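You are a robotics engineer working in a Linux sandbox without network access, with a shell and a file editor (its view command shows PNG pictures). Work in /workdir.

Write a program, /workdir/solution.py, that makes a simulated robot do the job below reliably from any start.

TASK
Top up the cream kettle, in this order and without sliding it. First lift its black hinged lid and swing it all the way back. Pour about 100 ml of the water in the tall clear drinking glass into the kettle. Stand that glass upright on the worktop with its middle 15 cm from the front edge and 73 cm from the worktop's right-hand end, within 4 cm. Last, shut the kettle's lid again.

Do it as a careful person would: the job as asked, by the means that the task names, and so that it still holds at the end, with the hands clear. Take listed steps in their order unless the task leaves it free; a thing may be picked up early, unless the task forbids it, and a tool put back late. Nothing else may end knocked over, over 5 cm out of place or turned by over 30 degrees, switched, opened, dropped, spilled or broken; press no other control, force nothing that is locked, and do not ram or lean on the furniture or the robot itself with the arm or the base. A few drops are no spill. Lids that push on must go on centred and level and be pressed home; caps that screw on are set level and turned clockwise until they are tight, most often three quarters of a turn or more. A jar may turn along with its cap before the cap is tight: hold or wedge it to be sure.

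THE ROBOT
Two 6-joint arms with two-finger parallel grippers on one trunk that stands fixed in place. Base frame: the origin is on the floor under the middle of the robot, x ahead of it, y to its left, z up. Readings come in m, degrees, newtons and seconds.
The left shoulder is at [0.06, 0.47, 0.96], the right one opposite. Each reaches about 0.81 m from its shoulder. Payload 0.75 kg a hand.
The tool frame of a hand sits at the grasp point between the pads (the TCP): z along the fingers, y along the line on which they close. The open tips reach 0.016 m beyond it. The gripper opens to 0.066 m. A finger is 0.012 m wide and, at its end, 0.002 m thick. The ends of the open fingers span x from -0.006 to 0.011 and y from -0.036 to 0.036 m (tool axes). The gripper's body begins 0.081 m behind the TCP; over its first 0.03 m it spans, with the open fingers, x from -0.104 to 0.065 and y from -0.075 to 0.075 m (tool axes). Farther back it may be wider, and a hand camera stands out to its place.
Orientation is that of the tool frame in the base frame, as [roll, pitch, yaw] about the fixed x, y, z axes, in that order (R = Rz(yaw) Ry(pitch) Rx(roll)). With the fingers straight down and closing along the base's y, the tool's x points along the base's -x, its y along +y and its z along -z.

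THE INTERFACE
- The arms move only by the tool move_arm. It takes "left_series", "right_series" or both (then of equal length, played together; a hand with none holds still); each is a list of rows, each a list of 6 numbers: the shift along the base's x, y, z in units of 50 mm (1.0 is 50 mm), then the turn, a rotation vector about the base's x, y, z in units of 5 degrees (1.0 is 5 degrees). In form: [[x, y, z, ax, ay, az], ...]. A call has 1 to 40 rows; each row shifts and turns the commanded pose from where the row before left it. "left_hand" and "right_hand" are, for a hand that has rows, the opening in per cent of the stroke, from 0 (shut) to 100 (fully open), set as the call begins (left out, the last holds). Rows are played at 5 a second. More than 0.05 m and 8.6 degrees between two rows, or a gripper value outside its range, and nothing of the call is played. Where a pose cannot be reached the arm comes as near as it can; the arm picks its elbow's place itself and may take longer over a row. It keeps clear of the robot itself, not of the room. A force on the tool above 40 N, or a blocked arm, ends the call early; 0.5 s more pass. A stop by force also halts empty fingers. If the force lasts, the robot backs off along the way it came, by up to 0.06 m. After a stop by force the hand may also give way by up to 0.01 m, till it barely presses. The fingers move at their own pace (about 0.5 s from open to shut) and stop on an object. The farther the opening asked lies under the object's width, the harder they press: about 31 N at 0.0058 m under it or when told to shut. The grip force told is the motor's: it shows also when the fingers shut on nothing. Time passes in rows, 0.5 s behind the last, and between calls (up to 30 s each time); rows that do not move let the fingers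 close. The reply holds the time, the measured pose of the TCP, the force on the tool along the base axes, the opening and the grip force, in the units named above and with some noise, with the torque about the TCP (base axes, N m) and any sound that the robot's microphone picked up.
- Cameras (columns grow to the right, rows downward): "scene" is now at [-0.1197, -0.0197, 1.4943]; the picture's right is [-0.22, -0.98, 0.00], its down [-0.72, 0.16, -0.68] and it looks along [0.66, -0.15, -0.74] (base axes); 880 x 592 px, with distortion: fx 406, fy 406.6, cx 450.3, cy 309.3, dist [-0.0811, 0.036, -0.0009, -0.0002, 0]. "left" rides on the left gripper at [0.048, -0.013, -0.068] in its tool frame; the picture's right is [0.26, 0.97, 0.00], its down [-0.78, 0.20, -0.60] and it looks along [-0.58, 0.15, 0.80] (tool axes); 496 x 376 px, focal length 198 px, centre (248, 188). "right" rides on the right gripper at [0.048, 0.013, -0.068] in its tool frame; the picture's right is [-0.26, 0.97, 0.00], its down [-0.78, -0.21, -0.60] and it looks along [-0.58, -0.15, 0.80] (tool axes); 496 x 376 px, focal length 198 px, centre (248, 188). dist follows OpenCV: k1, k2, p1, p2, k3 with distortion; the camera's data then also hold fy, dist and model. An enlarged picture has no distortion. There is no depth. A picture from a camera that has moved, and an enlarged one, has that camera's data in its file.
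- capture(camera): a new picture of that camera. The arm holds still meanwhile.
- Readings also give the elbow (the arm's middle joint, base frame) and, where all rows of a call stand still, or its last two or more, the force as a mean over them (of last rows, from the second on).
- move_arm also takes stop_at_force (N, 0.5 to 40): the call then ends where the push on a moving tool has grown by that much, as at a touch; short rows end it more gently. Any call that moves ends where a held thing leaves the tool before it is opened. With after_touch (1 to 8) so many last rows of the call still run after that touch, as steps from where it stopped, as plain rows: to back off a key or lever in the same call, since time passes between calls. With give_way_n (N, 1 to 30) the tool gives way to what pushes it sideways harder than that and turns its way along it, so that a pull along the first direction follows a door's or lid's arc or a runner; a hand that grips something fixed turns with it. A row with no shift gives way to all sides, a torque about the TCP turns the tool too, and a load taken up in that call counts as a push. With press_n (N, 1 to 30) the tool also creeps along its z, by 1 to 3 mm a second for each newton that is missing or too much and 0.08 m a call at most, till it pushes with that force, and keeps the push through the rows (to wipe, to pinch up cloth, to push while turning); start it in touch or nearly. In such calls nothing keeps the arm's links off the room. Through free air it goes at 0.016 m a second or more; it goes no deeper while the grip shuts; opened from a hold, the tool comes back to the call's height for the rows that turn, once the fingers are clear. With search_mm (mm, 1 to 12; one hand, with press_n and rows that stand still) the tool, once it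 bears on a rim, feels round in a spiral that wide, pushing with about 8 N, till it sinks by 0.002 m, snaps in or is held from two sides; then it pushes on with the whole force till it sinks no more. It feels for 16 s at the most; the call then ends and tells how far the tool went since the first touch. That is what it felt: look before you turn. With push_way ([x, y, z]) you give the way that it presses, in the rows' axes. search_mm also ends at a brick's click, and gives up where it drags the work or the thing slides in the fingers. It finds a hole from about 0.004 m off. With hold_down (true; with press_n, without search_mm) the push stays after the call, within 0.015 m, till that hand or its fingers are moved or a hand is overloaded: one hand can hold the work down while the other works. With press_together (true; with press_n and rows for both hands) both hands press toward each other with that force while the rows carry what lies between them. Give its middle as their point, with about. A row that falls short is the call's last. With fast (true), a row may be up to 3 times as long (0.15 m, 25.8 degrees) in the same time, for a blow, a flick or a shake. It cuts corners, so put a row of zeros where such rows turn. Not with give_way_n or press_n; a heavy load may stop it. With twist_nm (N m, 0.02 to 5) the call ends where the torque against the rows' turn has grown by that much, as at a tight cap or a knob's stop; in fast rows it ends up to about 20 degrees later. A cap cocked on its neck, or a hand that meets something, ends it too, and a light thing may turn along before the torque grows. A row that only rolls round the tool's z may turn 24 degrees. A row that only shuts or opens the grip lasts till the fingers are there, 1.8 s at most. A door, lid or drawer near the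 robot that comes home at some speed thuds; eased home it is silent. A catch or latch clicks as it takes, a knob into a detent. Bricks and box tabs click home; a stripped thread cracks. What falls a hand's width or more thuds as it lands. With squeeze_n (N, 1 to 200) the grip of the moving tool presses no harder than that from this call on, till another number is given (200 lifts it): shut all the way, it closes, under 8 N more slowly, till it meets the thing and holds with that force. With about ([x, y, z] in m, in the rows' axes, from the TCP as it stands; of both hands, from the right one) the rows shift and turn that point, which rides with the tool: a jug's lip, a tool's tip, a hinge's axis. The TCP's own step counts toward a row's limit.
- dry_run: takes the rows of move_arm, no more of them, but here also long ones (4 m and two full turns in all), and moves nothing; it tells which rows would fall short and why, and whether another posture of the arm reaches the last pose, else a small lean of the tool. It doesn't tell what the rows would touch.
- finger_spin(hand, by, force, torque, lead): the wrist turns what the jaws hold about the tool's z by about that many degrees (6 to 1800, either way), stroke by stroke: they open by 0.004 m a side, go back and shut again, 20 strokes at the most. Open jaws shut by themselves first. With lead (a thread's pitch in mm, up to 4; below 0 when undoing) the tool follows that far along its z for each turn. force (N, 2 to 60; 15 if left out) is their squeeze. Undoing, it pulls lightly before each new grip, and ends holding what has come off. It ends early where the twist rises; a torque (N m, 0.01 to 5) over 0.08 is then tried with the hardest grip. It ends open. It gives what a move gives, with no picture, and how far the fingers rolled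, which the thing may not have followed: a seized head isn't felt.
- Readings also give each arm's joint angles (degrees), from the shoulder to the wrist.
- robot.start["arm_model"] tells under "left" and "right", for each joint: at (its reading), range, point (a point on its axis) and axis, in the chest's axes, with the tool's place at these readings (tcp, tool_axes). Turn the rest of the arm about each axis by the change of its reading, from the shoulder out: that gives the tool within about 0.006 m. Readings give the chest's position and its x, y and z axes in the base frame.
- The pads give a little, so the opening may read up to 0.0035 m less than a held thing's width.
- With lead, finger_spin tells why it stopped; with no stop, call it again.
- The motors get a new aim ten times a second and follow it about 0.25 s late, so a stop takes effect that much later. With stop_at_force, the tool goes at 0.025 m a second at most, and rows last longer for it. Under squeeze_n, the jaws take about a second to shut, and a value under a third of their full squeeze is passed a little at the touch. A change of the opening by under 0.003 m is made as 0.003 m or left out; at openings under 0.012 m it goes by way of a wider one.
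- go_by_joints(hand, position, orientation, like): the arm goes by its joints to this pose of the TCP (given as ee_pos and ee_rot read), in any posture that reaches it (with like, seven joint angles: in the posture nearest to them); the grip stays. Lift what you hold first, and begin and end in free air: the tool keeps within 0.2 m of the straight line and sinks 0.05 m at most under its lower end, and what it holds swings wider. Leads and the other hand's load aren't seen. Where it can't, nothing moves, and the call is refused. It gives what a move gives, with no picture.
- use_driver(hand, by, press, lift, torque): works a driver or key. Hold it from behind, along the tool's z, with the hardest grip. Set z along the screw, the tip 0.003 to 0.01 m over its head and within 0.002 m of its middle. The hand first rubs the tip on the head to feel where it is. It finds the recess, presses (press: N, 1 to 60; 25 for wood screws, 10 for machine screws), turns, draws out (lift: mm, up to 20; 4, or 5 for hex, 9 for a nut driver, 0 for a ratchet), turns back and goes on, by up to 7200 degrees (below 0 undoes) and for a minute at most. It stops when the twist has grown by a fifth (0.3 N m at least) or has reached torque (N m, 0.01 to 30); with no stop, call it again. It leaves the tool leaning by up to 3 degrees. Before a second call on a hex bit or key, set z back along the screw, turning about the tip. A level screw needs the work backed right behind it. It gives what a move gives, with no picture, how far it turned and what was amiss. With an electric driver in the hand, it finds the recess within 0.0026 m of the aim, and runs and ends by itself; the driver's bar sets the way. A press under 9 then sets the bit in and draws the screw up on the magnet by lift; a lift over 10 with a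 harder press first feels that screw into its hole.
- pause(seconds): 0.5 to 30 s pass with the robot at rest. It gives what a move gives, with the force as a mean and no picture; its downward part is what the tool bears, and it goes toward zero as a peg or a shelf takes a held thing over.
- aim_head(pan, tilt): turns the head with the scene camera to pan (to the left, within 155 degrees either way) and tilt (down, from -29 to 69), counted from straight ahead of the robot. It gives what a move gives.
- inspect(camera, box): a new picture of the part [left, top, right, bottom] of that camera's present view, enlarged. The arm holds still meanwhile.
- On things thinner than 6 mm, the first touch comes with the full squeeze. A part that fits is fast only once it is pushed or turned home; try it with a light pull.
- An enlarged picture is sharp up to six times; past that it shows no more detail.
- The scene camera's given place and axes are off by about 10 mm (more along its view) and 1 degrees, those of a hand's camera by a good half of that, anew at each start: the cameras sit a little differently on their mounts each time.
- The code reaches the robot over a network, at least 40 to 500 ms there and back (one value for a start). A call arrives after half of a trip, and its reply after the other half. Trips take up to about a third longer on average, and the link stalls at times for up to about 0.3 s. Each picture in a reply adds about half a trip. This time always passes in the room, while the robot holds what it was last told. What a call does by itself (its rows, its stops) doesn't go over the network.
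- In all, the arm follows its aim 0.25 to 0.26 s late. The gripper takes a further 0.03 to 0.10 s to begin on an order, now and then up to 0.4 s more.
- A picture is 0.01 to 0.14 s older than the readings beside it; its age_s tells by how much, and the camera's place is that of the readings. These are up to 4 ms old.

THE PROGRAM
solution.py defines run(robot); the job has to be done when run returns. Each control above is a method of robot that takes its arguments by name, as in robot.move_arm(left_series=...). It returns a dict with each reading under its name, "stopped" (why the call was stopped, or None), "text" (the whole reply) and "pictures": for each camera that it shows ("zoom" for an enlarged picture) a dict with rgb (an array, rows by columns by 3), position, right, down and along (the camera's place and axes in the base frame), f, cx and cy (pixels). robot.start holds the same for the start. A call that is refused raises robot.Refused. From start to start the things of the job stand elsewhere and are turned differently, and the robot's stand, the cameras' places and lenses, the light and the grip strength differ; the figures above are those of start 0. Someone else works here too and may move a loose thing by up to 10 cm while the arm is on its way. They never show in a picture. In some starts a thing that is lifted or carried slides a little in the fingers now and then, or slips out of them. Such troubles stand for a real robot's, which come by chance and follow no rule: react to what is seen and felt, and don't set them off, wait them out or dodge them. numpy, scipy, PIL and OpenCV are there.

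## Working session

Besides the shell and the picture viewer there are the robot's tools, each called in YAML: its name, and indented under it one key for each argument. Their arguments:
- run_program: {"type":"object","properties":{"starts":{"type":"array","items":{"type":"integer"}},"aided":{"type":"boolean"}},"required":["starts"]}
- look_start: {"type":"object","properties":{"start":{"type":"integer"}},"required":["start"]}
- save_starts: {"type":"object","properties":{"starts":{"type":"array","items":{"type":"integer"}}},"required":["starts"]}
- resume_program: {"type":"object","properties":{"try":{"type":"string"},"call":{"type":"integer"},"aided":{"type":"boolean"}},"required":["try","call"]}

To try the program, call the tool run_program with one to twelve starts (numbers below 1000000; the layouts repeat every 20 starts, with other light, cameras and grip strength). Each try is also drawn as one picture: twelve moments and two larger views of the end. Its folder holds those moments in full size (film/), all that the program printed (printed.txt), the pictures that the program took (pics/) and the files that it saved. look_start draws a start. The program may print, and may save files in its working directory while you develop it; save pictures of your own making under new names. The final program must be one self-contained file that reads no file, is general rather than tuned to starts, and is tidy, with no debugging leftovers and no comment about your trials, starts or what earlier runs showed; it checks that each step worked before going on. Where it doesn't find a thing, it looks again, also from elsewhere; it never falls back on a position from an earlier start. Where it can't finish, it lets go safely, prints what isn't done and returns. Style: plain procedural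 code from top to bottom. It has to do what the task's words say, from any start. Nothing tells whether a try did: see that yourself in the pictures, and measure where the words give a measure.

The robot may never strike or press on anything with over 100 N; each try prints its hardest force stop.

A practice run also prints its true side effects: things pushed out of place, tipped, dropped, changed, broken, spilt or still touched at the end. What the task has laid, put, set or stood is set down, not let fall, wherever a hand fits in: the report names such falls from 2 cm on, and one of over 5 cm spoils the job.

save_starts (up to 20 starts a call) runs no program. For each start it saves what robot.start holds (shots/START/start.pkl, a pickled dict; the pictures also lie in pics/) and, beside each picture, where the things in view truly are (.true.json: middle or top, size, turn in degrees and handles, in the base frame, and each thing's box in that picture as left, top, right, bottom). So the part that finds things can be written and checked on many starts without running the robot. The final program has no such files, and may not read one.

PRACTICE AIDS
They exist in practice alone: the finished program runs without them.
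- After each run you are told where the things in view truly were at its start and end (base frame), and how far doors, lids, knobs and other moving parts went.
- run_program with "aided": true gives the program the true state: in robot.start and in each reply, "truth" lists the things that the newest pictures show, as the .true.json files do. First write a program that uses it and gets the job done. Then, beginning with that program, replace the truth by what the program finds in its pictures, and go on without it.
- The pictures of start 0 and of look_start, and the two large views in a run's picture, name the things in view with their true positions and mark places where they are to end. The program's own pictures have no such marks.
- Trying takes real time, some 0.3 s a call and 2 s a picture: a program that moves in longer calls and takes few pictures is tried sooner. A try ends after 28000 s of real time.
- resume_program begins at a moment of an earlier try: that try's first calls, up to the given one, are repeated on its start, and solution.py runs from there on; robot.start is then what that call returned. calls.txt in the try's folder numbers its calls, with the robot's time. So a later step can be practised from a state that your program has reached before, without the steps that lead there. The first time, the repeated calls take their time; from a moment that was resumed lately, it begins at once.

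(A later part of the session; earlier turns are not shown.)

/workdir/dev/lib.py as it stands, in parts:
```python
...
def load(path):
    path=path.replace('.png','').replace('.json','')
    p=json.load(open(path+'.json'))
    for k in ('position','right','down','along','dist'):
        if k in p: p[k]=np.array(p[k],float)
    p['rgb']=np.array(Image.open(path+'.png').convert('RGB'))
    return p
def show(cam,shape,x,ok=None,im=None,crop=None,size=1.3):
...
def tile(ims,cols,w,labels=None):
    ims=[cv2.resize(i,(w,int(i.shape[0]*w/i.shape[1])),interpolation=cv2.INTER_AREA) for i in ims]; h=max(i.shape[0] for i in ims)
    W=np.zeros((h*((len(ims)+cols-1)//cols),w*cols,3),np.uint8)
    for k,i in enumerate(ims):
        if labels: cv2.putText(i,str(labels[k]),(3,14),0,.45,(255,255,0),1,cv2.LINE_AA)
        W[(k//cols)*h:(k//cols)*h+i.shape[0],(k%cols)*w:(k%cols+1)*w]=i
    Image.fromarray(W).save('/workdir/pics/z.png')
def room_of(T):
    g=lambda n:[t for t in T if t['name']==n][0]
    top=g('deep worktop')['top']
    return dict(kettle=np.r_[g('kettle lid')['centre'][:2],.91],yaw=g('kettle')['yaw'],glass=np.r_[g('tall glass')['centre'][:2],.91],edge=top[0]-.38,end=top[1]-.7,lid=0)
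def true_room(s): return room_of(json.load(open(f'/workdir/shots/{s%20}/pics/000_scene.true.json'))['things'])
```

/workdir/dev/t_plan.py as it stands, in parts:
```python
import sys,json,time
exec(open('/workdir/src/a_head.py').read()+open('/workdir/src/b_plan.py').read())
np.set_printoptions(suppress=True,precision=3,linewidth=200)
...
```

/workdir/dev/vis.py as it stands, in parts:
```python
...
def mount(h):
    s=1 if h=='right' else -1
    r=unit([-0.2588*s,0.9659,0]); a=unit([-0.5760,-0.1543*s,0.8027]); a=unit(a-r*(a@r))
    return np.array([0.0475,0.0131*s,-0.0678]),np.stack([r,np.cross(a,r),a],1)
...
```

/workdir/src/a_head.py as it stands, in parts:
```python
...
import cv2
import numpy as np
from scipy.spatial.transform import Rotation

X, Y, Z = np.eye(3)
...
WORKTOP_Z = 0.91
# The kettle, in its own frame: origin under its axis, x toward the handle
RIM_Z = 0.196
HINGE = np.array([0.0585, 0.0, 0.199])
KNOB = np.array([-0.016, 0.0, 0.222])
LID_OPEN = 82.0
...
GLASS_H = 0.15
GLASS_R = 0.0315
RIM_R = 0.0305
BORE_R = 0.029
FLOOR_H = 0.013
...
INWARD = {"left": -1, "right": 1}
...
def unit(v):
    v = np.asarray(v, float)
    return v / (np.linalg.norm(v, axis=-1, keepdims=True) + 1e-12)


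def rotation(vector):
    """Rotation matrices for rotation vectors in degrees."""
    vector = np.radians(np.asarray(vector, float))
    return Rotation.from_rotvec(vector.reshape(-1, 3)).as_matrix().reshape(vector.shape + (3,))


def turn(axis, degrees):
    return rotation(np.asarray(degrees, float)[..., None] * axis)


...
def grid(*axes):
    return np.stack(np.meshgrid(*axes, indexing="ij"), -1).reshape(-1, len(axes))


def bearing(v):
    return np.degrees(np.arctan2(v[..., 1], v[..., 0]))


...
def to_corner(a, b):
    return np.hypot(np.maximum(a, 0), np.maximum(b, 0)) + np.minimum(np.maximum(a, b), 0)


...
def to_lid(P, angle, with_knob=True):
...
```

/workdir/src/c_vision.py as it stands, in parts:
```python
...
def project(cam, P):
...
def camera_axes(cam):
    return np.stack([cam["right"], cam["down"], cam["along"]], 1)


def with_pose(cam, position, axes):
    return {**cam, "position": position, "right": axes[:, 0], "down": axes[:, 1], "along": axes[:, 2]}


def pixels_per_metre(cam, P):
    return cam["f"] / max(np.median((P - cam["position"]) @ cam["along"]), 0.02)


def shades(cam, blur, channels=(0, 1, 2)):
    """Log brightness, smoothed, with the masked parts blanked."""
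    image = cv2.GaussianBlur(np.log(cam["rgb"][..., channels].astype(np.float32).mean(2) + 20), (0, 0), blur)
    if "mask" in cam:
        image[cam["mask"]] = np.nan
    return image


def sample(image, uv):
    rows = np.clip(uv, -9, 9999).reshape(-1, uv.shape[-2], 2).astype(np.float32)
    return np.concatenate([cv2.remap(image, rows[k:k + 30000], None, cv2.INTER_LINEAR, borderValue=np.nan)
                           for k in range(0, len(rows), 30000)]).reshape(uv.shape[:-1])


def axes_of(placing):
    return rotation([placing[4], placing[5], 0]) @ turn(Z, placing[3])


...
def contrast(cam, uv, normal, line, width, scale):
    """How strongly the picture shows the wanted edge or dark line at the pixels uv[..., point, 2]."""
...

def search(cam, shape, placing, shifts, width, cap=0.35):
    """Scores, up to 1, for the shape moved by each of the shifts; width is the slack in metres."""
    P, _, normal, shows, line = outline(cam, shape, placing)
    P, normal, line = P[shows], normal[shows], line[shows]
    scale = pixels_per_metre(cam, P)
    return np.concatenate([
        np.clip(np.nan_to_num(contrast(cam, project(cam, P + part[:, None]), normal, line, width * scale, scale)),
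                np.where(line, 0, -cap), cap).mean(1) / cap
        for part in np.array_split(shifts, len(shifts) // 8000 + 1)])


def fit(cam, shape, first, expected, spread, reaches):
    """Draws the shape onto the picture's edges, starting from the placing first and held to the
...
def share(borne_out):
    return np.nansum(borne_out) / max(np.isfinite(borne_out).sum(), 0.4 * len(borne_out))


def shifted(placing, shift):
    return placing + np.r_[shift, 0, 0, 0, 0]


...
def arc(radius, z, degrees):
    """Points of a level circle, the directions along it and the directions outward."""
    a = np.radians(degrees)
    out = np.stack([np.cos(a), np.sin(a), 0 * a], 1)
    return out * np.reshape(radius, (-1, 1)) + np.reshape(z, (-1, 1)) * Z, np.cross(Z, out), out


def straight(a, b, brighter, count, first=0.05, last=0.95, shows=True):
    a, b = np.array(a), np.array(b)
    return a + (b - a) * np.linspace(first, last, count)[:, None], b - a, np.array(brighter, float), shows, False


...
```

View /workdir/pics/z.png

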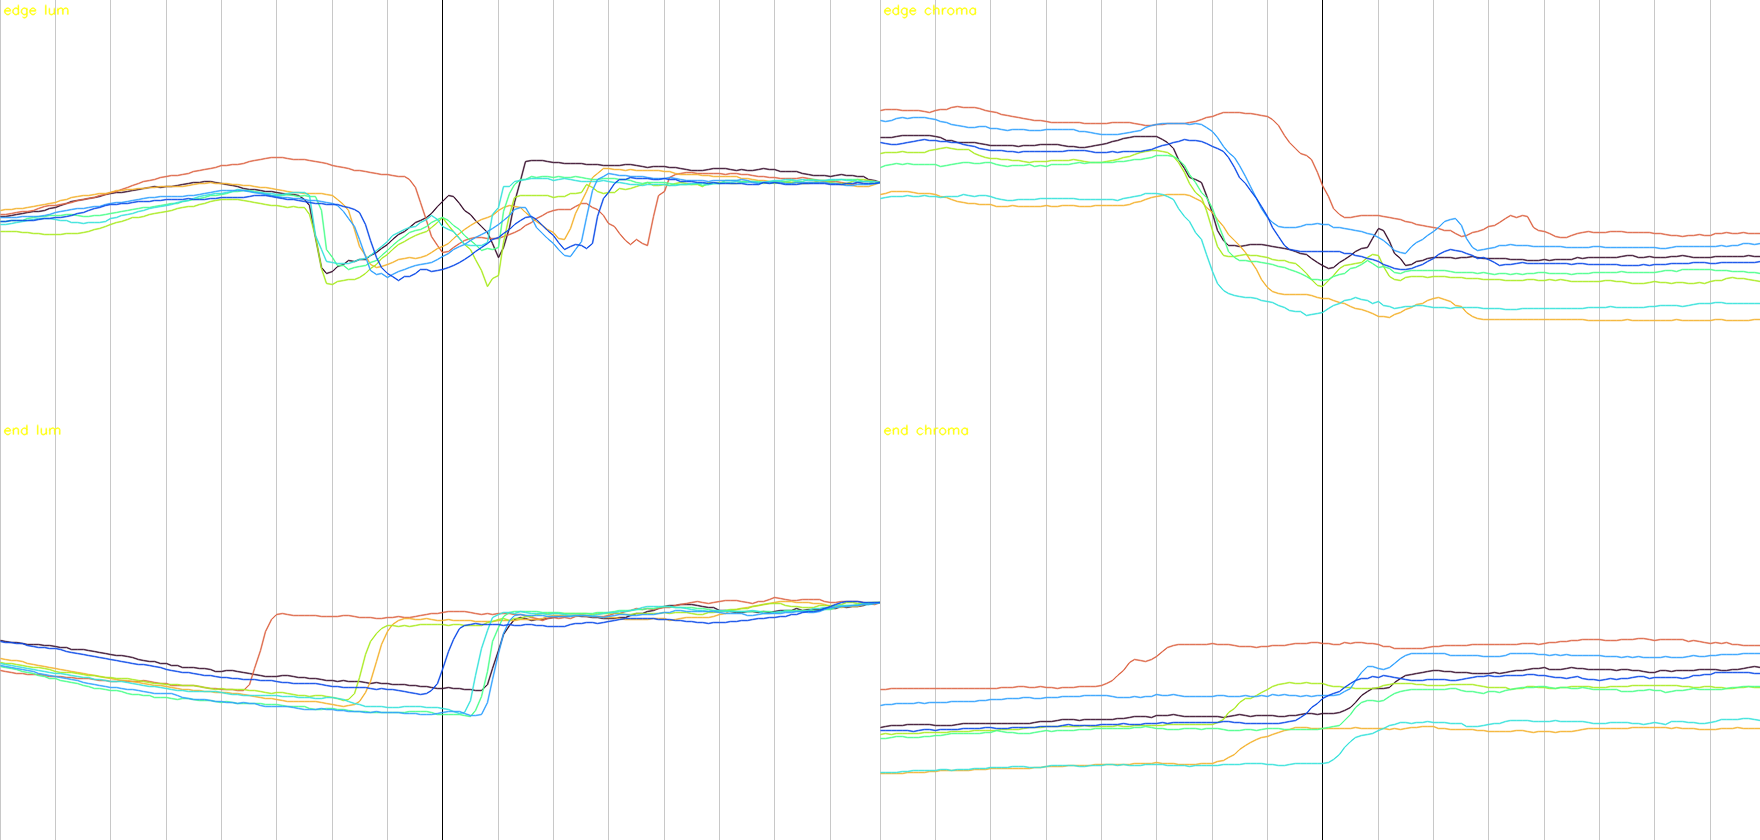

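```bash
cd /workdir/dev && cat > w2.py <<'E'
from lib import *
from scipy.optimize import least_squares
def corrected(cam,e):
    A=camera_axes(cam); return with_pose(cam,cam['position']+A@e[:3],A@rotation(e[3:]))
def top_view(cam,xs,ys,ch=(0,1,2),blur=.6):
    return sample(shades(cam,blur,ch),project(cam,grid(xs,ys,[WORKTOP_Z]).reshape(len(xs),len(ys),3)))
def find_corner(cam):
    xs=np.arange(.15,.5,.002); a=np.nanmedian(top_view(cam,xs,np.arange(-.3,.3,.005)),1)
    band=np.nan_to_num(a[20:]-a[16:-4]+a[:-20]-a[4:-16]); edge=xs[band.argmax()+18]-.011
    ys=np.arange(-.8,-.4,.002); a=np.nanmedian(top_view(cam,edge+np.arange(.03,.25,.004),ys),0)
    step=np.nan_to_num(a[4:]-a[:-4]); return edge,ys[step.argmax()+2],band.max(),step.max()
def head_error(cams,edge,end):
    px=.002; xs,ys=np.arange(edge-.03,edge+.4,px),np.arange(end-.03,end+1.3,px)
    views=[top_view(c,xs,ys) for c in cams]
    flat=[np.nan_to_num(v-cv2.GaussianBlur(v,(0,0),4)) for v in views]
    u8=[np.uint8(np.clip(128+500*v,0,255)) for v in flat]
    pairs=[]
    for i in range(len(cams)):
      for j in range(i+1,len(cams)):
        m=np.uint8(cv2.erode(np.uint8(np.isfinite(views[i]+views[j])),np.ones((41,41)),borderValue=0))
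        a=cv2.goodFeaturesToTrack(u8[i],400,.002,10,mask=m)
        b,st,err=cv2.calcOpticalFlowPyrLK(u8[i],u8[j],a,None,winSize=(21,21),maxLevel=3)
        A,B=[np.c_[xs[0]+k[:,0,1]*px,ys[0]+k[:,0,0]*px,np.full(len(k),WORKTOP_Z)][st[:,0]>0] for k in(a,b)]
        pairs.append((i,j,(A-cams[i]['position'])@camera_axes(cams[i]),(B-cams[j]['position'])@camera_axes(cams[j])))
    def res(e):
        o=[]
        for i,j,a,b in pairs:
            ci,cj=corrected(cams[i],e),corrected(cams[j],e)
            ray=a@camera_axes(ci).T; P=ci['position']+ray*((WORKTOP_Z-ci['position'][2])/ray[:,2:])
            d=(P-cj['position'])@camera_axes(cj); o.append((d[:,:2]/d[:,2:]-b[:,:2]/b[:,2:]).ravel()*440)
        return np.concatenate(o)
    sp=np.array([.01,.01,.015,1,1,1]); e=np.zeros(6)
    for sc in (3,1,.4,.25):
        r=least_squares(lambda e:np.r_[res(e)/sc,e/sp],e,loss='cauchy',x_scale=sp); e=r.x
    return e,np.mean(np.abs(res(e))<.4),len(res(e))//2
if __name__=='__main__':
  for s in (0,3,6,7,11,13,15,17):
    cams=[load(f) for f in sorted(glob.glob(f'/workdir/runs/008_start{s}/pics/*_scene.png'))]; r=true_room(s); t=time.time()
    e0=find_corner(cams[1]); e,sh,n=head_error(cams,*e0[:2])
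    print(s,(1000*(np.array(e0[:2])-[r['edge'],r['end']])).round(),np.round(e0[2:],2),'err',(e[:3]*1000).round(1),e[3:].round(2),round(sh,2),n,[(1000*(np.array(find_corner(corrected(c,e))[:2])-[r['edge'],r['end']])).round() for c in cams],round(time.time()-t,1))
print([c['position'] for c in cams])
E
python3 w2.py 2>&1 | grep -v -i warn | sed 's/array//g'
```

```text
  ys=np.arange(-.8,-.4,.002); a=np.nanmedian(top_view(cam,edge+np.arange(.03,.25,.004),ys),0)
0 [-1. 10.] [0.61 0.39] err [ 4.  -4.7 10.2] [-0.12  0.59  0.34] 0.88 1200 [([3., 0.]), ([3., 2.]), ([5., 0.])] 0.3
3 [-95.  48.] [0.31 0.2 ] err [13.9 12.3  8.6] [-0.14 -1.23  0.6 ] 0.81 1198 [([ 3., -2.]), ([-113.,    0.]), ([ 3., -2.])] 0.4
6 [-103.  -12.] [0.31 0.27] err [1.4 5.4 9.6] [ 0.03 -0.14  0.57] 0.85 1197 [([1., 2.]), ([-111.,    2.]), ([1., 2.])] 0.2
7 [ -1. -14.] [0.8 0.4] err [-2.1 -1.3 24.8] [0.38 0.23 0.24] 0.72 1200 [([7., 2.]), ([7., 2.]), ([7., 2.])] 0.2
11 [-1.  8.] [0.66 0.56] err [ 4.8 -2.  -6.4] [ 0.22 -0.09  0.73] 0.84 1200 [([5., 0.]), ([5., 0.]), ([5., 0.])] 0.2
13 [-3.  8.] [0.63 0.52] err [-5.6 -6.6 -9.7] [0.02 0.19 0.89] 0.88 1200 [([5., 0.]), ([5., 0.]), ([7., 0.])] 0.2
15 [-101.   10.] [0.37 0.43] err [ 6.9  8.9 -0.7] [ 0.11  0.4  -0.3 ] 0.84 1200 [([ 3., -4.]), ([-109.,   -2.]), ([ 3., -4.])] 0.2
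17 [11.  0.] [0.28 0.39] err [-4.2  1.2  3.9] [-0.45  0.62  1.05] 0.9 1197 [([3., 2.]), ([-109.,    2.]), ([3., 2.])] 0.1
[([-0.1141, -0.0252,  1.506 ]), ([-0.13  , -0.0001,  1.4793]), ([-0.1119, -0.0168,  1.5067])]
```

```bash
cd /workdir
python3 - <<'E'
import re
s=open('/workdir/src/c_vision.py').read()
s=s.replace('''    """Log brightness, smoothed, with the masked parts blanked."""
    image = cv2.GaussianBlur(np.log(cam["rgb"][..., channels].astype(np.float32).mean(2) + 20), (0, 0), blur)
    if "mask" in cam:
        image[cam["mask"]] = np.nan
    return image
''','''    """Log brightness, smoothed, with the masked parts blanked."""
    kept, key = cam.setdefault("shades", {}), (round(blur, 1), *channels)
    if key not in kept:
        image = np.log(cam["rgb"][..., channels].astype(np.float32).mean(2) + 20)
        kept[key] = cv2.GaussianBlur(image, (0, 0), key[0])
        if "mask" in cam:
            kept[key][cam["mask"]] = np.nan
    return kept[key]
''')
s+='''

def sight_is_free(P, eye, distance_to):
    way = P[:, None] + np.linspace(0.012, 0.2, 32)[:, None] * unit(eye - P)[:, None]
    return distance_to(way).min(1) > 0


def body_strokes(eye):
    """The cream body's two sides, and the black ring at its foot."""
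    toward, away = bearing(eye), np.hypot(eye[0], eye[1])
    z = np.linspace(0.04, 0.165, 14)
    lean = (0.0819 - 0.112 * eye[2]) / away
    strokes = []
    for s in (1, -1):
        P, _, out = arc(0.0819 - 0.112 * z, z, toward + s * np.degrees(np.arccos(np.clip(lean, -1, 1))) + 0 * z)
        strokes.append((P, Z - 0.112 * out, -out, lean < 0.9, False))
    front, low_enough = toward + np.linspace(-60, 60, 21), eye[2] - 0.01 < 1.6 * (away - 0.07)
    return strokes + [(*arc(0.0782, 0.014, front)[:2], Z, low_enough, False),
                      (*arc(0.0779, 0, front), low_enough, False)]


def rounded_edge(eye, radius, z, bulge):
    """The outline of a rounded circular edge, and how far each point's normal faces down."""
    P, T, _ = arc(radius, z, np.linspace(-128, 128, 49))
    N = unit(np.cross(T, eye - P))
    return (P + bulge * N, T, N), -N[:, 2]


def spout_and_handle_strokes(eye):
    strokes = []
    for s in (1, -1):
        root, tip = np.array([-0.048, s * 0.0321, 0.1935]), np.array([-0.0812, s * 0.004, 0.1944])
        out = s * unit(np.cross(tip - root, Z))
        strokes.append(straight(root, tip, out, 7, 0.1, 0.9, (eye - tip) @ out > 0.3 * np.hypot(eye[0], eye[1])))
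    bend = np.radians([0, 30, 60, 90])
    x = np.r_[0.072, 0.088, 0.1003 + 0.022 * np.sin(bend), np.linspace(0.123, 0.1263, 6), 0.097 + 0.03 * np.cos(bend)]
    z = np.r_[0.1772, 0.1782, 0.1573 + 0.022 * np.cos(bend), np.linspace(0.145, 0.0834, 6), 0.0711 - 0.03 * np.sin(bend)]
    core = np.stack([x, 0 * x, z], 1)
    T = np.gradient(core, axis=0)
    for s in (1, -1):
        out = s * unit(np.cross(T, eye - core))
        P = core + 0.0111 * out
        shows = sight_is_free(P, eye, lambda Q: to_corner(np.hypot(Q[..., 0], Q[..., 1]) - 0.083 + 0.1 * Q[..., 2],
                                                          Q[..., 2] - 0.204))
        strokes.append((P, T, out, shows, False))
    return strokes


def lid_strokes(eye, lid):
    """The lid's own outline when it stands at this angle."""
    swing = turn(Y, lid)
    seen_from = (eye - HINGE) @ swing + HINGE
    P, T, out = arc(0.0575, 0.199, np.r_[np.linspace(-128, -50, 14), np.linspace(50, 128, 14)])
    P, T, out = (np.vstack(pair) for pair in zip(
        (P, T, out), np.broadcast_arrays(*straight([-0.037, -0.043, 0.2], [-0.037, 0.043, 0.2], -X, 14)[:3])))
    N = unit(np.cross(T, seen_from - P))
    N *= np.sign((N * out).sum(1))[:, None]
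    return [((P + 0.002 * N - HINGE) @ swing.T + HINGE, T @ swing.T, N @ swing.T, True, False)]


def about_top(strokes):
    return [(stroke[0] - Z * RIM_Z, *stroke[1:]) for stroke in strokes]


def kettle_shape(eye, lid):
    """The kettle about the middle of its mouth, with the lid at this angle."""
    eye = eye + Z * RIM_Z
    strokes = body_strokes(eye) + spout_and_handle_strokes(eye)
    if lid < 20:
        (rim, rim_down), (cover, cover_down) = rounded_edge(eye, 0.058, 0.1935, 0.002), rounded_edge(eye, 0.0565, 0.1975, 0.003)
        return about_top(strokes + [(*rim, rim_down > 0.3, False), (*cover, cover_down < 0.05, False)])
    strokes.append((*arc(MOUTH_R, 0.1945, np.linspace(-128, 128, 49)), True, False))
    strokes = [(P, T, N, shows & sight_is_free(P, eye, lambda Q: to_lid(Q, LID_OPEN) - 0.003), line)
               for P, T, N, shows, line in strokes]
    return about_top(strokes + lid_strokes(eye, lid))


def jug_shape(eye, _):
    """What looks alike however the kettle is turned: its body, and the dark top's near edge."""
    eye = eye + Z * RIM_Z
    return about_top(body_strokes(eye) + [(*arc(0.058, 0.1935, bearing(eye) + np.linspace(-70, 70, 15)), True, False)])
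'''
open('/workdir/src/c_vision.py','w').write(s)
s=open('/workdir/src/a_head.py').read()
s=s.replace('RIM_R = 0.0305','RIM_R = 0.031').replace('BORE_R = 0.029','BORE_R = 0.0287').replace('RIM_Z = 0.196\n','RIM_Z = 0.196\nMOUTH_R = 0.055\n').replace('import numpy as np\n','import numpy as np\nfrom scipy.optimize import least_squares\n')
open('/workdir/src/a_head.py','w').write(s)
E
cat > src/d_find.py <<'E'


# ---------------------------------------------------------------- finding things in pictures

def remounted(cam, error):
    """The head camera with the error of its mount, a shift and a turn in its own axes, made good."""
    A = camera_axes(cam)
    return with_pose(cam, cam["position"] + A @ error[:3], A @ rotation(error[3:]))


def top_view(cam, xs, ys, channels=(0, 1, 2)):
    """The picture as seen from straight above the worktop; rows go along x, columns along y."""
    return sample(shades(cam, 0.6, channels), project(cam, grid(xs, ys, [WORKTOP_Z]).reshape(len(xs), len(ys), 3)))


def worktop_corner(cam):
    """The front edge, a dark band between the orange cupboards and the top, and the right end."""
    xs, ys = np.arange(0.1, 0.55, 0.002), np.arange(-0.3, 0.2, 0.005)
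    light = np.ma.median(np.ma.masked_invalid(top_view(cam, xs, ys)), 1)
    orange = np.ma.median(np.ma.masked_invalid(top_view(cam, xs, ys, [0]) - top_view(cam, xs, ys, [2])), 1)
    band = (light[20:] - light[16:-4] + light[:-20] - light[4:-16] + 3 * (orange[:-20] - orange[20:])).filled(0)
    edge = xs[band.argmax() + 18] - 0.014
    xs, ys = edge + np.arange(0.03, 0.25, 0.004), np.arange(-0.85, -0.3, 0.002)
    light = np.ma.median(np.ma.masked_invalid(top_view(cam, xs, ys)), 0)
    orange = np.ma.median(np.ma.masked_invalid(top_view(cam, xs, ys, [0]) - top_view(cam, xs, ys, [2])), 0)
    step = (light[6:] - light[:-6] + 2 * (orange[6:] - orange[:-6])).filled(0)
    return (edge, ys[step.argmax() + 3]) if band.max() > 0.4 and step.max() > 0.15 else None


def head_mount_error(cams):
    """The error of the head camera's mount under which its pictures of the worktop agree."""
    xs, ys = np.arange(0.3, 0.7, 0.002), np.arange(-0.55, 0.6, 0.002)
    views = [top_view(cam, xs, ys) for cam in cams]
    grain = [np.uint8(np.clip(128 + 500 * np.nan_to_num(v - cv2.GaussianBlur(v, (0, 0), 4)), 0, 255)) for v in views]
    matches = []
    for i in range(len(cams)):
        both = cv2.erode(np.uint8(np.isfinite(views[i] + views[i - 1])), np.ones((41, 41)), borderValue=0)
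        here = cv2.goodFeaturesToTrack(grain[i], 400, 0.002, 10, mask=both)
        if here is not None:
            there, tracked, _ = cv2.calcOpticalFlowPyrLK(grain[i], grain[i - 1], here, None)
            matches.append([(cam, (np.c_[[xs[0], ys[0]] + 0.002 * px[:, 0, ::-1], np.full(len(px), WORKTOP_Z)]
                                   - cam["position"])[tracked[:, 0] > 0] @ camera_axes(cam))
                            for cam, px in ((cams[i], here), (cams[i - 1], there))])

    def misses(error, slack):
        out = [error / spread]
        for (first, a), (second, b) in matches:
            first, second = remounted(first, error), remounted(second, error)
            ray = a @ camera_axes(first).T
            seen = (first["position"] + ray * (WORKTOP_Z - first["position"][2]) / ray[:, 2:]
                    - second["position"]) @ camera_axes(second)
            out.append((seen[:, :2] / seen[:, 2:] - b[:, :2] / b[:, 2:]).ravel() * second["f"] / slack)
        return np.concatenate(out)

    error, spread = np.zeros(6), np.array([0.01, 0.01, 0.015, 1, 1, 1])
    for slack in (3, 1, 0.4, 0.25):
        error = least_squares(misses, error, loss="cauchy", x_scale=spread, args=(slack,)).x
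    return error


def likely_places(cam, room, shape, height, step, count):
    """The best few places on the worktop for a round shape at this height, best first."""
    shifts = grid(np.arange(0.02, 0.4, step), np.arange(-0.06, 0.06, step), [0])
    middles = [np.array([room["edge"], y, WORKTOP_Z + height]) for y in room["end"] + np.arange(0.06, 1.0, 0.12)]
    scores = np.concatenate([search(cam, shape, np.r_[m, 0, 0, 0, 0], shifts, step) for m in middles])
    places = np.concatenate([m + shifts for m in middles])
    found = []
    for _ in range(count):
        found.append(places[scores.argmax()])
        scores[np.linalg.norm(places - found[-1], axis=1) < 0.04] = -1
    return found


def kettle_in_zoom(cam, top, lid):
    """The kettle's placing near this place of its mouth, and the share of its outline that shows."""
    spread = [0.02, 0.02, 0.004, 10, 0.4, 0.4, 0.01]
    x = np.r_[top, 0, 0, 0, lid]
    x = fit(cam, jug_shape, x, x, spread, (0.012, 0.006, 0.003))[0]
    turns = [np.r_[x[:3], yaw, x[4:]] for yaw in np.arange(-180, 180, 4)]
    x = max(turns, key=lambda t: search(cam, kettle_shape, t, np.zeros((1, 3)), 0.004, total=True)[0])
    x, borne_out = fit(cam, kettle_shape, x, np.r_[top, x[3], 0, 0, lid], spread, (0.008, 0.005, 0.003, 0.002))
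    return x, share(borne_out)


def glass_in_picture(cam, rim, span, step, lean):
    """The placing of the glass whose rim lies within the span of this place; its free measure is the
    depth of the water below the rim. Also the shares of the rim and of the water's edge that show."""
    ahead = unit(rim - cam["position"])
    across = unit(np.cross(ahead, Z))
    sideways = np.arange(-span, span + 1e-6, step)
    shifts = grid(sideways, sideways, np.linspace(-span, span, 9)) @ [across, np.cross(ahead, across), ahead]
    expected = np.r_[rim, 0, 0, 0, 0]
    x = shifted(expected, shifts[search(cam, rim_shape, expected, shifts, step).argmax()])
    spread = [span, span, span, 1, lean, lean, 0.05]
    x = fit(cam, rim_shape, x, expected, spread, (0.003, 0.0015))[0]
    shifts = grid(np.arange(-3, 3.1, 1) * 0.001, np.arange(0.02, GLASS_H - FLOOR_H, 0.001)) @ [across, -Z]
    x[6] = expected[6] = -shifts[search(cam, water_shape, x, shifts, 0.001, 0.2).argmax(), 2]
    x, borne_out = fit(cam, glass_shape, x, expected, spread, (0.004, 0.002, 0.001))
    return x, *(share(half) for half in np.split(borne_out, 2))


def nominal_mount(hand):
    """Where the hand camera should sit in the tool frame, and its axes there."""
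    side = INWARD[hand]
    right = unit([-0.2588 * side, 0.9659, 0])
    along = unit([-0.5760, -0.1543 * side, 0.8027])
    along = unit(along - right * (along @ right))
    return np.array([0.0475, 0.0131 * side, -0.0678]), np.stack([right, np.cross(along, right), along], 1)


def hand_mount(hand, pictures):
    """The hand camera's true place and axes in the tool frame, from the open fingers in its
    pictures, and the share of their edges that bears this out."""
    place, axes = nominal_mount(hand)
    cam = with_pose({**pictures[0], "rgb": np.mean([p["rgb"] for p in pictures], 0), "shades": {}}, place, axes)
    expected = np.r_[place * [1, 0, 1], 0, 0, 0, 0]
    shifts = grid(*[np.arange(-0.024, 0.0241, 0.002)] * 3)
    x = shifted(expected, shifts[search(cam, finger_shape, expected, shifts, 0.002, 0.6).argmax()])
    x, borne_out = fit(cam, finger_shape, x, expected, [0.005] * 3 + [0.4] * 4, (0.004, 0.002, 0.001))
    return expected[:3] + axes_of(x).T @ (place - x[:3]), axes_of(x).T @ axes, share(borne_out)


def from_hand(hand, picture, mount):
    """A hand camera's picture with its true mount, and with the open fingers masked."""
    place, axes = nominal_mount(hand)
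    R = camera_axes(picture) @ axes.T
    tcp = picture["position"] - R @ place
    cam = with_pose(picture, tcp + R @ mount[0], R @ mount[1])
    finger = np.array([[.0115, .0347, .018], [-.002, .032, .018], [-.025, .037, -.05], [-.02, .09, -.05],
                       [.03, .07, -.045], [.021, .048, -.02]])
    mask = np.zeros(picture["rgb"].shape[:2], np.uint8)
    for s in (1, -1):
        cv2.fillPoly(mask, [np.int32(project(cam, tcp + finger * [1, s, 1] @ R.T))], 1)
    return {**cam, "mask": mask > 0, "shades": {}}


def kettle_from_hand(cam, expected):
    """The kettle's placing as a hand camera sees it, and the share of its outline that shows."""
    shifts = grid(*[np.arange(-0.03, 0.0301, 0.003)] * 3)
    x = shifted(expected, shifts[search(cam, kettle_shape, expected, shifts, 0.003).argmax()])
    x, borne_out = fit(cam, kettle_shape, x, expected, [0.02] * 3 + [3.5] * 3 + [0.01], (0.012, 0.008, 0.005, 0.003, 0.002))
    return x, share(borne_out)
E
python3 - <<'E'
s=open('/workdir/src/c_vision.py').read()
s=s.replace('def search(cam, shape, placing, shifts, width, cap=0.35):','def search(cam, shape, placing, shifts, width, cap=0.35, total=False):').replace("np.where(line, 0, -cap), cap).mean(1) / cap","np.where(line, 0, -cap), cap).sum(1) / cap / (len(shows) if total else len(P))")
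open('/workdir/src/c_vision.py','w').write(s)
E
cat > dev/p1.py <<'E'
from lib import *
ims=[]
for s in (0,3,6,7,11,13,15,17):
    cams=[load(f) for f in sorted(glob.glob(f'/workdir/runs/008_start{s}/pics/*_scene.png'))]; r=true_room(s); t=time.time()
    e=head_mount_error(cams); cams=[remounted(c,e) for c in cams]; zoom=remounted(load(f'/workdir/runs/008_start{s}/pics/005_zoom'),e)
    c=worktop_corner(cams[1]); room=dict(edge=c[0],end=c[1]); t1=time.time()
    k=likely_places(cams[2],room,jug_shape,RIM_Z,.005,2); x,sh=kettle_in_zoom(zoom,k[0],0); t2=time.time()
    g=likely_places(cams[2],room,rim_shape,GLASS_H,.002,3); y,a,b=glass_in_picture(zoom,g[0],.006,.001,.5)
    mm=lambda v:(1000*np.array(v)).round(0)
    print(s,mm(np.array(c)-[r['edge'],r['end']]),'K',mm(k[0]-r['kettle'])[:2],mm(x[:3]-r['kettle']-Z*RIM_Z),round((x[3]-r['yaw']+180)%360-180,1),round(sh,2),'G',mm(g[0]-r['glass'])[:2],mm(y[:3]-r['glass']-Z*GLASS_H),y[4:],round(a,2),round(b,2),np.round([t1-t,t2-t1,time.time()-t2],1))
    ims.append(show(zoom,glass_shape,y,im=show(zoom,kettle_shape,x)))
tile(ims,4,480)
E
cd dev && python3 p1.py
```

```text
0 [-2.  0.] K [-10.  -1.] [-0. -4. -2.] 0.0 0.74 G [-2.  2.] [-3.  1. -0.] [-0.0089 -0.0867  0.0745] 1.0 0.85 [0.1 0.3 0.4]
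3 [-14.   0.] K [3. 2.] [ 7.  0. -2.] 0.1 0.69 G [-1.  0.] [ 0. -1. -1.] [-0.0915  0.0615  0.0798] 0.96 0.92 [0.1 0.3 0.3]
6 [-18.   2.] K [-6.  2.] [-1. -1. -3.] 140.9 0.63 G [-3.  2.] [-2.  2. -1.] [ 0.0885 -0.0031  0.0812] 0.9 0.79 [0.1 0.3 0.3]
7 [2. 2.] K [-3. -2.] [ 1. -3.  0.] -0.0 0.77 G [-1.  1.] [ 0.  0. -1.] [ 0.0584 -0.0259  0.0788] 0.98 0.94 [0.1 0.3 0.4]
11 [ 0. -2.] K [1. 7.] [ 1.  2. -2.] -0.2 0.83 G [-2.  0.] [-2. -1. -1.] [-0.1223  0.0171  0.0721] 0.94 0.85 [0.1 0.3 0.3]
13 [ 2. -2.] K [11.  4.] [ 5.  2. -2.] 0.1 0.65 G [-1. -1.] [-2. -0.  0.] [-0.0405 -0.1509  0.0604] 0.96 0.83 [0.1 0.3 0.4]
15 [-14.  -2.] K [ 2. -8.] [ 3. -7. -2.] 0.6 0.78 G [-3. -2.] [-2. -3. -1.] [0.0443 0.0649 0.0714] 1.0 0.96 [0.1 0.3 0.3]
17 [-14.   2.] K [ 0. -1.] [ 5. -1. -2.] 0.3 0.69 G [-3.  2.] [-2.  2. -0.] [-0.0925 -0.005   0.0806] 0.94 0.9 [0.1 0.3 0.4]
```

```bash
cd /workdir/dev && cat > p2.py <<'E'
from lib import *
ims=[]
for s in (0,3,6,7,11,13,15,17):
    cams=[load(f) for f in sorted(glob.glob(f'/workdir/runs/008_start{s}/pics/*_scene.png'))]; r=true_room(s); t=time.time()
    e=head_mount_error(cams); zoom=remounted(load(f'/workdir/runs/008_start{s}/pics/005_zoom'),e)
    x=np.r_[r['kettle']+Z*RIM_Z,r['yaw'],0,0,0]
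    im=show(zoom,kettle_shape,x,size=.8)
    T=json.load(open(f'/workdir/shots/{s}/pics/000_scene.true.json'))['things']; lid=T[0]
    for P in (lid['handles'][0],lid['pivot'],lid['centre']): cv2.circle(im,tuple(np.int32(project(zoom,P)*16)),20,(255,0,0),-1,cv2.LINE_AA,4)
    c=project(zoom,r['kettle']+Z*.12); h=.15*pixels_per_metre(zoom,r['kettle'][None]+Z*.12)
    ims.append(cv2.warpAffine(im,np.array([[240/h,0,240-c[0]*240/h],[0,240/h,240-c[1]*240/h]]),(480,480)))
tile(ims,4,480)
E
python3 p2.py
```

```text
(no output)
```

View /workdir/pics/z.png

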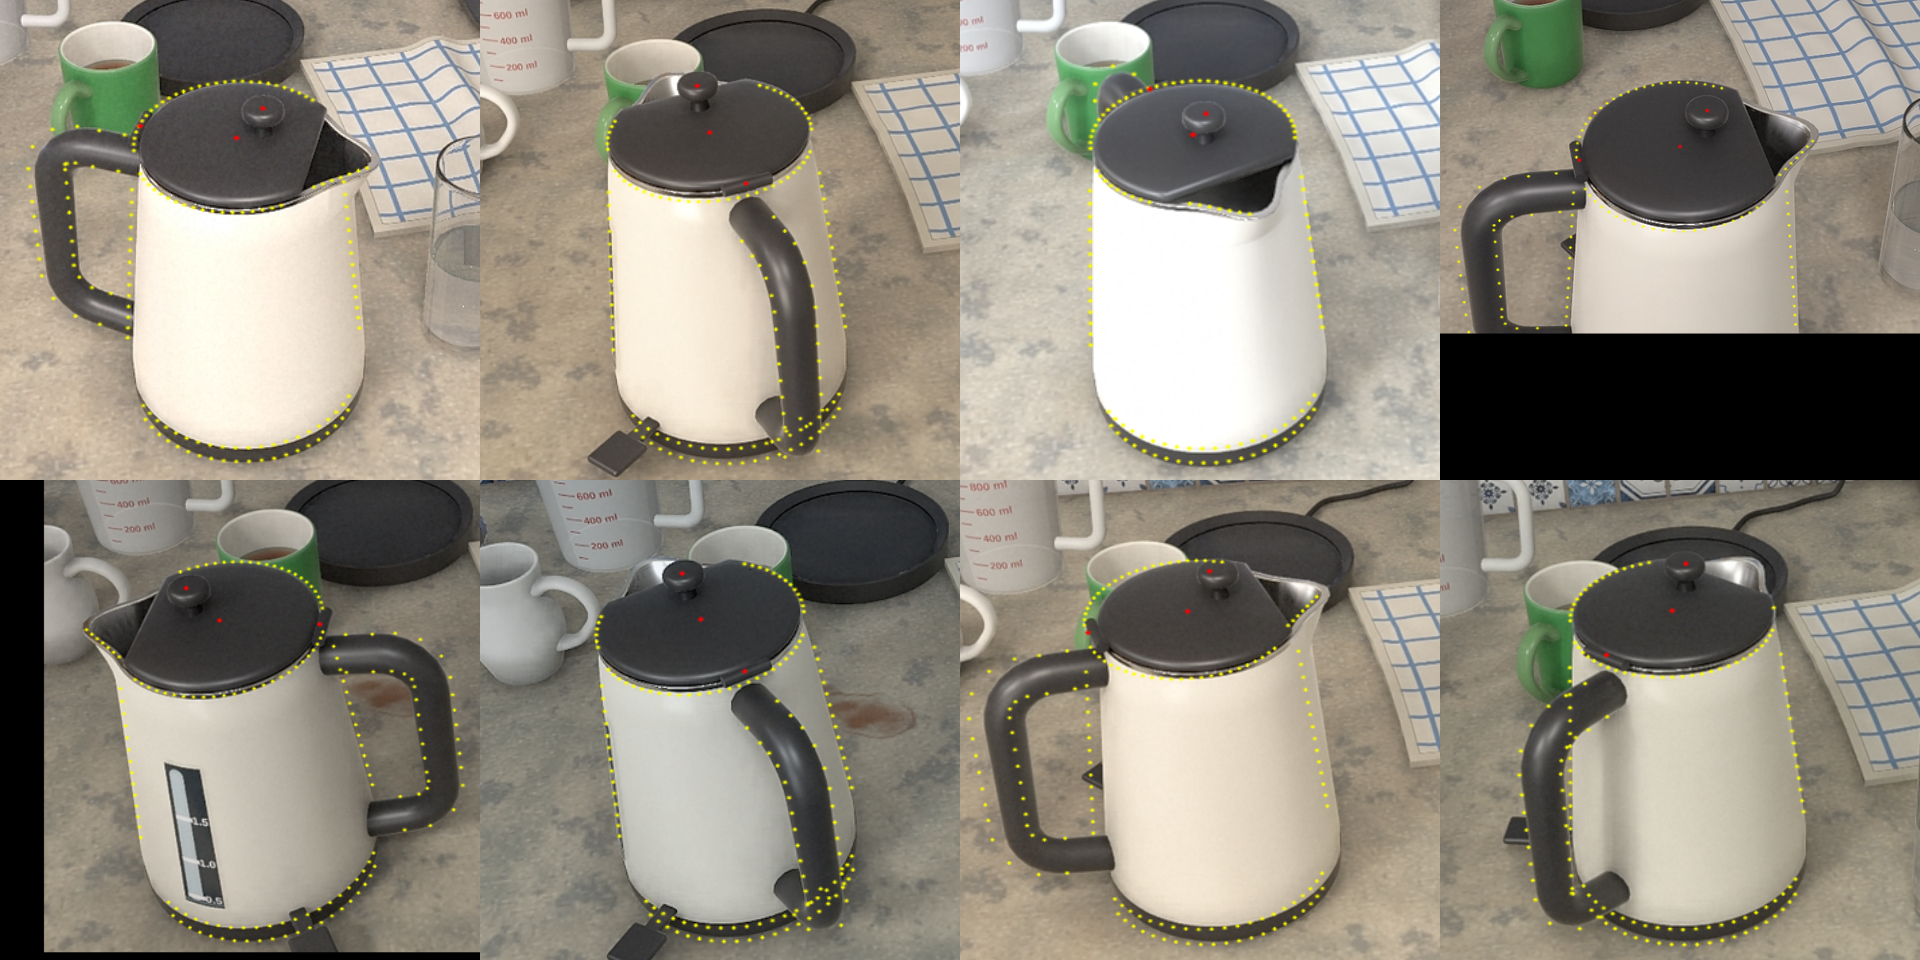

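```bash
cd /workdir && python3 - <<'E'
s=open('/workdir/src/a_head.py').read()
s=s.replace('HINGE = np.array([0.0585, 0.0, 0.199])','HINGE = np.array([0.0625, 0.0, 0.199])').replace('KNOB = np.array([-0.016, 0.0, 0.222])','KNOB = np.array([-0.012, 0.0, 0.221])')
open('/workdir/src/a_head.py','w').write(s)
s=open('/workdir/src/c_vision.py').read()
s=s.replace('def search(cam, shape, placing, shifts, width, cap=0.35, total=False):','def search(cam, shape, placing, shifts, width, cap=0.35):')
s=s.replace('''    """Scores, up to 1, for the shape moved by each of the shifts; width is the slack in metres."""''','''    """Scores for the shape moved by each of the shifts: each point that should show counts for or
    against it. width is the slack in metres, cap the contrast that counts in full."""''')
s=s.replace('''    return np.concatenate([
        np.clip(np.nan_to_num(contrast(cam, project(cam, P + part[:, None]), normal, line, width * scale, scale)),
                np.where(line, 0, -cap), cap).sum(1) / cap / (len(shows) if total else len(P))
        for part in np.array_split(shifts, len(shifts) // 8000 + 1)])
''','''    scores = []
    for part in np.array_split(shifts, len(shifts) // 8000 + 1):
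        found = contrast(cam, project(cam, P + part[:, None]), normal, line, width * scale, scale) / cap
        scores.append((np.clip(np.nan_to_num(found), np.where(line, 0, -1), 1) - 0.4).sum(1))
    return np.concatenate(scores)
''')
s=s.replace('''        return about_top(strokes + [(*rim, rim_down > 0.3, False), (*cover, cover_down < 0.05, False)])''','''        cut = straight([-0.039, -0.032, 0.199], [-0.039, 0.032, 0.199], X, 14, shows=eye[0] < 0.3 * abs(eye[1]))
        return about_top(strokes + [(*rim, rim_down > 0.3, False), (*cover, cover_down < 0.05, False), cut])''')
open('/workdir/src/c_vision.py','w').write(s)
s=open('/workdir/src/d_find.py').read()
s=s.replace(', total=True','').replace('< 0.04] = -1','< 0.04] = -np.inf')
s=s.replace('''    band = (light[20:] - light[16:-4] + light[:-20] - light[4:-16] + 3 * (orange[:-20] - orange[20:])).filled(0)
    edge = xs[band.argmax() + 18] - 0.014
''','''    band = (light[20:] - light[16:-4] + light[:-20] - light[4:-16] + 3 * (orange[:-20] - orange[20:])).filled(0)
    k = band.argmax() + 10
    k += (light[k + 2:k + 22] - light[k:k + 20]).argmax() + 1
    edge = xs[k] - 0.015
''')
open('/workdir/src/d_find.py','w').write(s)
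s=open('/workdir/dev/lib.py').read()
s=s.replace("kettle=np.r_[g('kettle lid')['centre'][:2],.91]","kettle=np.r_[g('kettle lid')['centre'][:2],.91]-.004*turn(Z,g('kettle')['yaw'])[:,0]")
open('/workdir/dev/lib.py','w').write(s)
E
cd dev && python3 p1.py && cat > p3.py <<'E'
from lib import *
ims=[]
for s in range(20):
    cam=load(f'/workdir/shots/{s}/pics/000_scene'); r=true_room(s); c=worktop_corner(cam); room=dict(edge=c[0],end=c[1])
    k=likely_places(cam,room,jug_shape,RIM_Z,.005,2); x,sh=kettle_in_zoom(cam,k[0],0)
    g=likely_places(cam,room,rim_shape,GLASS_H,.002,3)
    mm=lambda v:(1000*np.array(v)).round(0)
    print(s,mm(np.array(c)-[r['edge'],r['end']]),'K',mm(x[:3]-r['kettle']-Z*RIM_Z),round((x[3]-r['yaw']+180)%360-180,1),round(sh,2),'G',[round(np.linalg.norm(mm(h-r['glass'])[:2])) for h in g])
E
python3 p3.py
```

```text
0 [1. 0.] K [-11.   3.] [ 1.  0. -2.] 0.0 0.68 G [-3.  2.] [-3.  1.  0.] [-0.0072 -0.081   0.0745] 1.0 0.85 [0.1 0.3 0.4]
3 [1. 0.] K [-1.  1.] [ 3. -1. -2.] 0.1 0.68 G [0. 0.] [ 1. -1. -1.] [-0.0931  0.043   0.0799] 0.96 0.92 [0.1 0.3 0.3]
6 [-1.  2.] K [-0.  3.] [ 3.  0. -3.] 140.8 0.63 G [-2.  2.] [-1.  1. -1.] [ 0.0772 -0.0115  0.0813] 0.88 0.79 [0.1 0.3 0.3]
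7 [1. 2.] K [-4.  2.] [1. 1. 0.] -0.0 0.69 G [0. 1.] [ 0.  0. -2.] [ 0.0533 -0.0391  0.0789] 0.98 0.92 [0.1 0.3 0.4]
11 [ 1. -2.] K [1. 3.] [ 0. -2. -2.] -0.2 0.84 G [-3.  0.] [-2. -1. -0.] [-0.1118  0.0256  0.0721] 0.94 0.85 [0.1 0.3 0.3]
13 [1. 0.] K [ 6. -1.] [ 2. -0. -2.] 0.1 0.64 G [-2.  1.] [-2. -0.  1.] [-0.032  -0.144   0.0603] 0.96 0.83 [0.1 0.3 0.4]
15 [ 1. -2.] K [ 1. -4.] [ 2. -3. -2.] 0.6 0.72 G [-4. -2.] [-2. -3. -1.] [0.0455 0.0815 0.0714] 1.0 0.98 [0.1 0.3 0.4]
17 [1. 2.] K [-3.  2.] [ 2.  2. -2.] 0.3 0.69 G [-2.  2.] [-2.  1. -1.] [-0.1035 -0.0152  0.0807] 0.94 0.9 [0.1 0.3 0.4]
0 [-3. 12.] K [-3. 14.  3.] 0.8 0.69 G [12, 554, 69]
1 [  1. -16.] K [  2. -15.  -2.] -0.6 0.69 G [14, 630, 341]
2 [-23.  16.] K [-29.  -2.  -0.] 171.0 0.49 G [32, 289, 695]
3 [ 15. -30.] K [13. -6.  3.] -1.1 0.61 G [33, 655, 346]
4 [9. 4.] K [11.  5. -2.] 0.7 0.73 G [9, 187, 520]
5 [ 9. -8.] K [10. -8.  0.] -0.8 0.76 G [10, 591, 670]
6 [  1. -10.] K [2. 2. 1.] 0.2 0.79 G [6, 248, 567]
7 [-7. -4.] K [-8. 10.  5.] -0.6 0.46 G [2, 587, 646]
8 [  7. -24.] K [ 9. -5.  1.] 5.1 0.37 G [23, 250, 607]
9 [-1.  0.] K [ -1. -11.  -2.] -175.6 0.55 G [11, 572, 182]
10 [ -1. -26.] K [ -1. -10.   1.] -0.0 0.76 G [17, 618, 698]
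11 [-1.  2.] K [-2. -0. -4.] -0.6 0.65 G [6, 586, 653]
12 [ 13. -34.] K [ 12. -10.   5.] -1.9 0.41 G [32, 643, 234]
13 [-7.  6.] K [-11.  -0.  -3.] 0.6 0.56 G [16, 219, 238]
14 [  3. -16.] K [  4. -11.  -1.] 3.4 0.66 G [8, 630, 55]
15 [13.  6.] K [14.  8.  3.] 0.8 0.72 G [13, 333, 586]
16 [ 3. 20.] K [ 5.  9. -3.] 0.3 0.65 G [12, 237, 538]
17 [ 7. -6.] K [6. 8. 3.] 0.9 0.71 G [13, 538, 212]
18 [ 9. 14.] K [10.  2. -2.] 1.2 0.48 G [8, 274, 558]
19 [ 23. -16.] K [21. -7.  1.] -0.4 0.77 G [26, 597, 173]
```

```bash
cd /workdir/dev && cat > p4.py <<'E'
from lib import *
s=6
cams=[load(f) for f in sorted(glob.glob(f'/workdir/runs/008_start{s}/pics/*_scene.png'))]; r=true_room(s)
e=head_mount_error(cams); zoom=remounted(load(f'/workdir/runs/008_start{s}/pics/005_zoom'),e)
top=r['kettle']+Z*RIM_Z; x=np.r_[top,0,0,0,0]; spread=[0.02, 0.02, 0.004, 10, 0.4, 0.4, 0.01]
x = fit(zoom, jug_shape, x, x, spread, (0.012, 0.006, 0.003))[0]; print(x[:3]-top)
print([(y,int(search(zoom,kettle_shape,np.r_[x[:3],y,x[4:]],np.zeros((1,3)),.004)[0])) for y in range(-180,180,12)])
ims=[]
for y in (21,161):
    t=np.r_[x[:3],y,x[4:]]; t,ok=fit(zoom,kettle_shape,t,t,spread,(.008,.005,.003,.002)); print(t,share(ok)); ims.append(show(zoom,kettle_shape,t,ok,crop=1.2))
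tile(ims,2,700)
E
python3 p4.py
```

```text
[ 0.0018  0.0003 -0.0018]
[(-180, 39), (-168, 41), (-156, 40), (-144, 34), (-132, 31), (-120, 26), (-108, 20), (-96, 14), (-84, 14), (-72, 11), (-60, 10), (-48, 10), (-36, 19), (-24, 20), (-12, 22), (0, 23), (12, 31), (24, 30), (36, 28), (48, 13), (60, 14), (72, 11), (84, 8), (96, 9), (108, 21), (120, 26), (132, 30), (144, 37), (156, 40), (168, 42)]
[ 0.4727 -0.0663  1.1016 21.1717  0.0565 -0.1331  0.    ] 0.75177304964539
[  0.4728  -0.0663   1.1022 161.4654   0.0872   0.0933   0.    ] 0.6190476190476191
```

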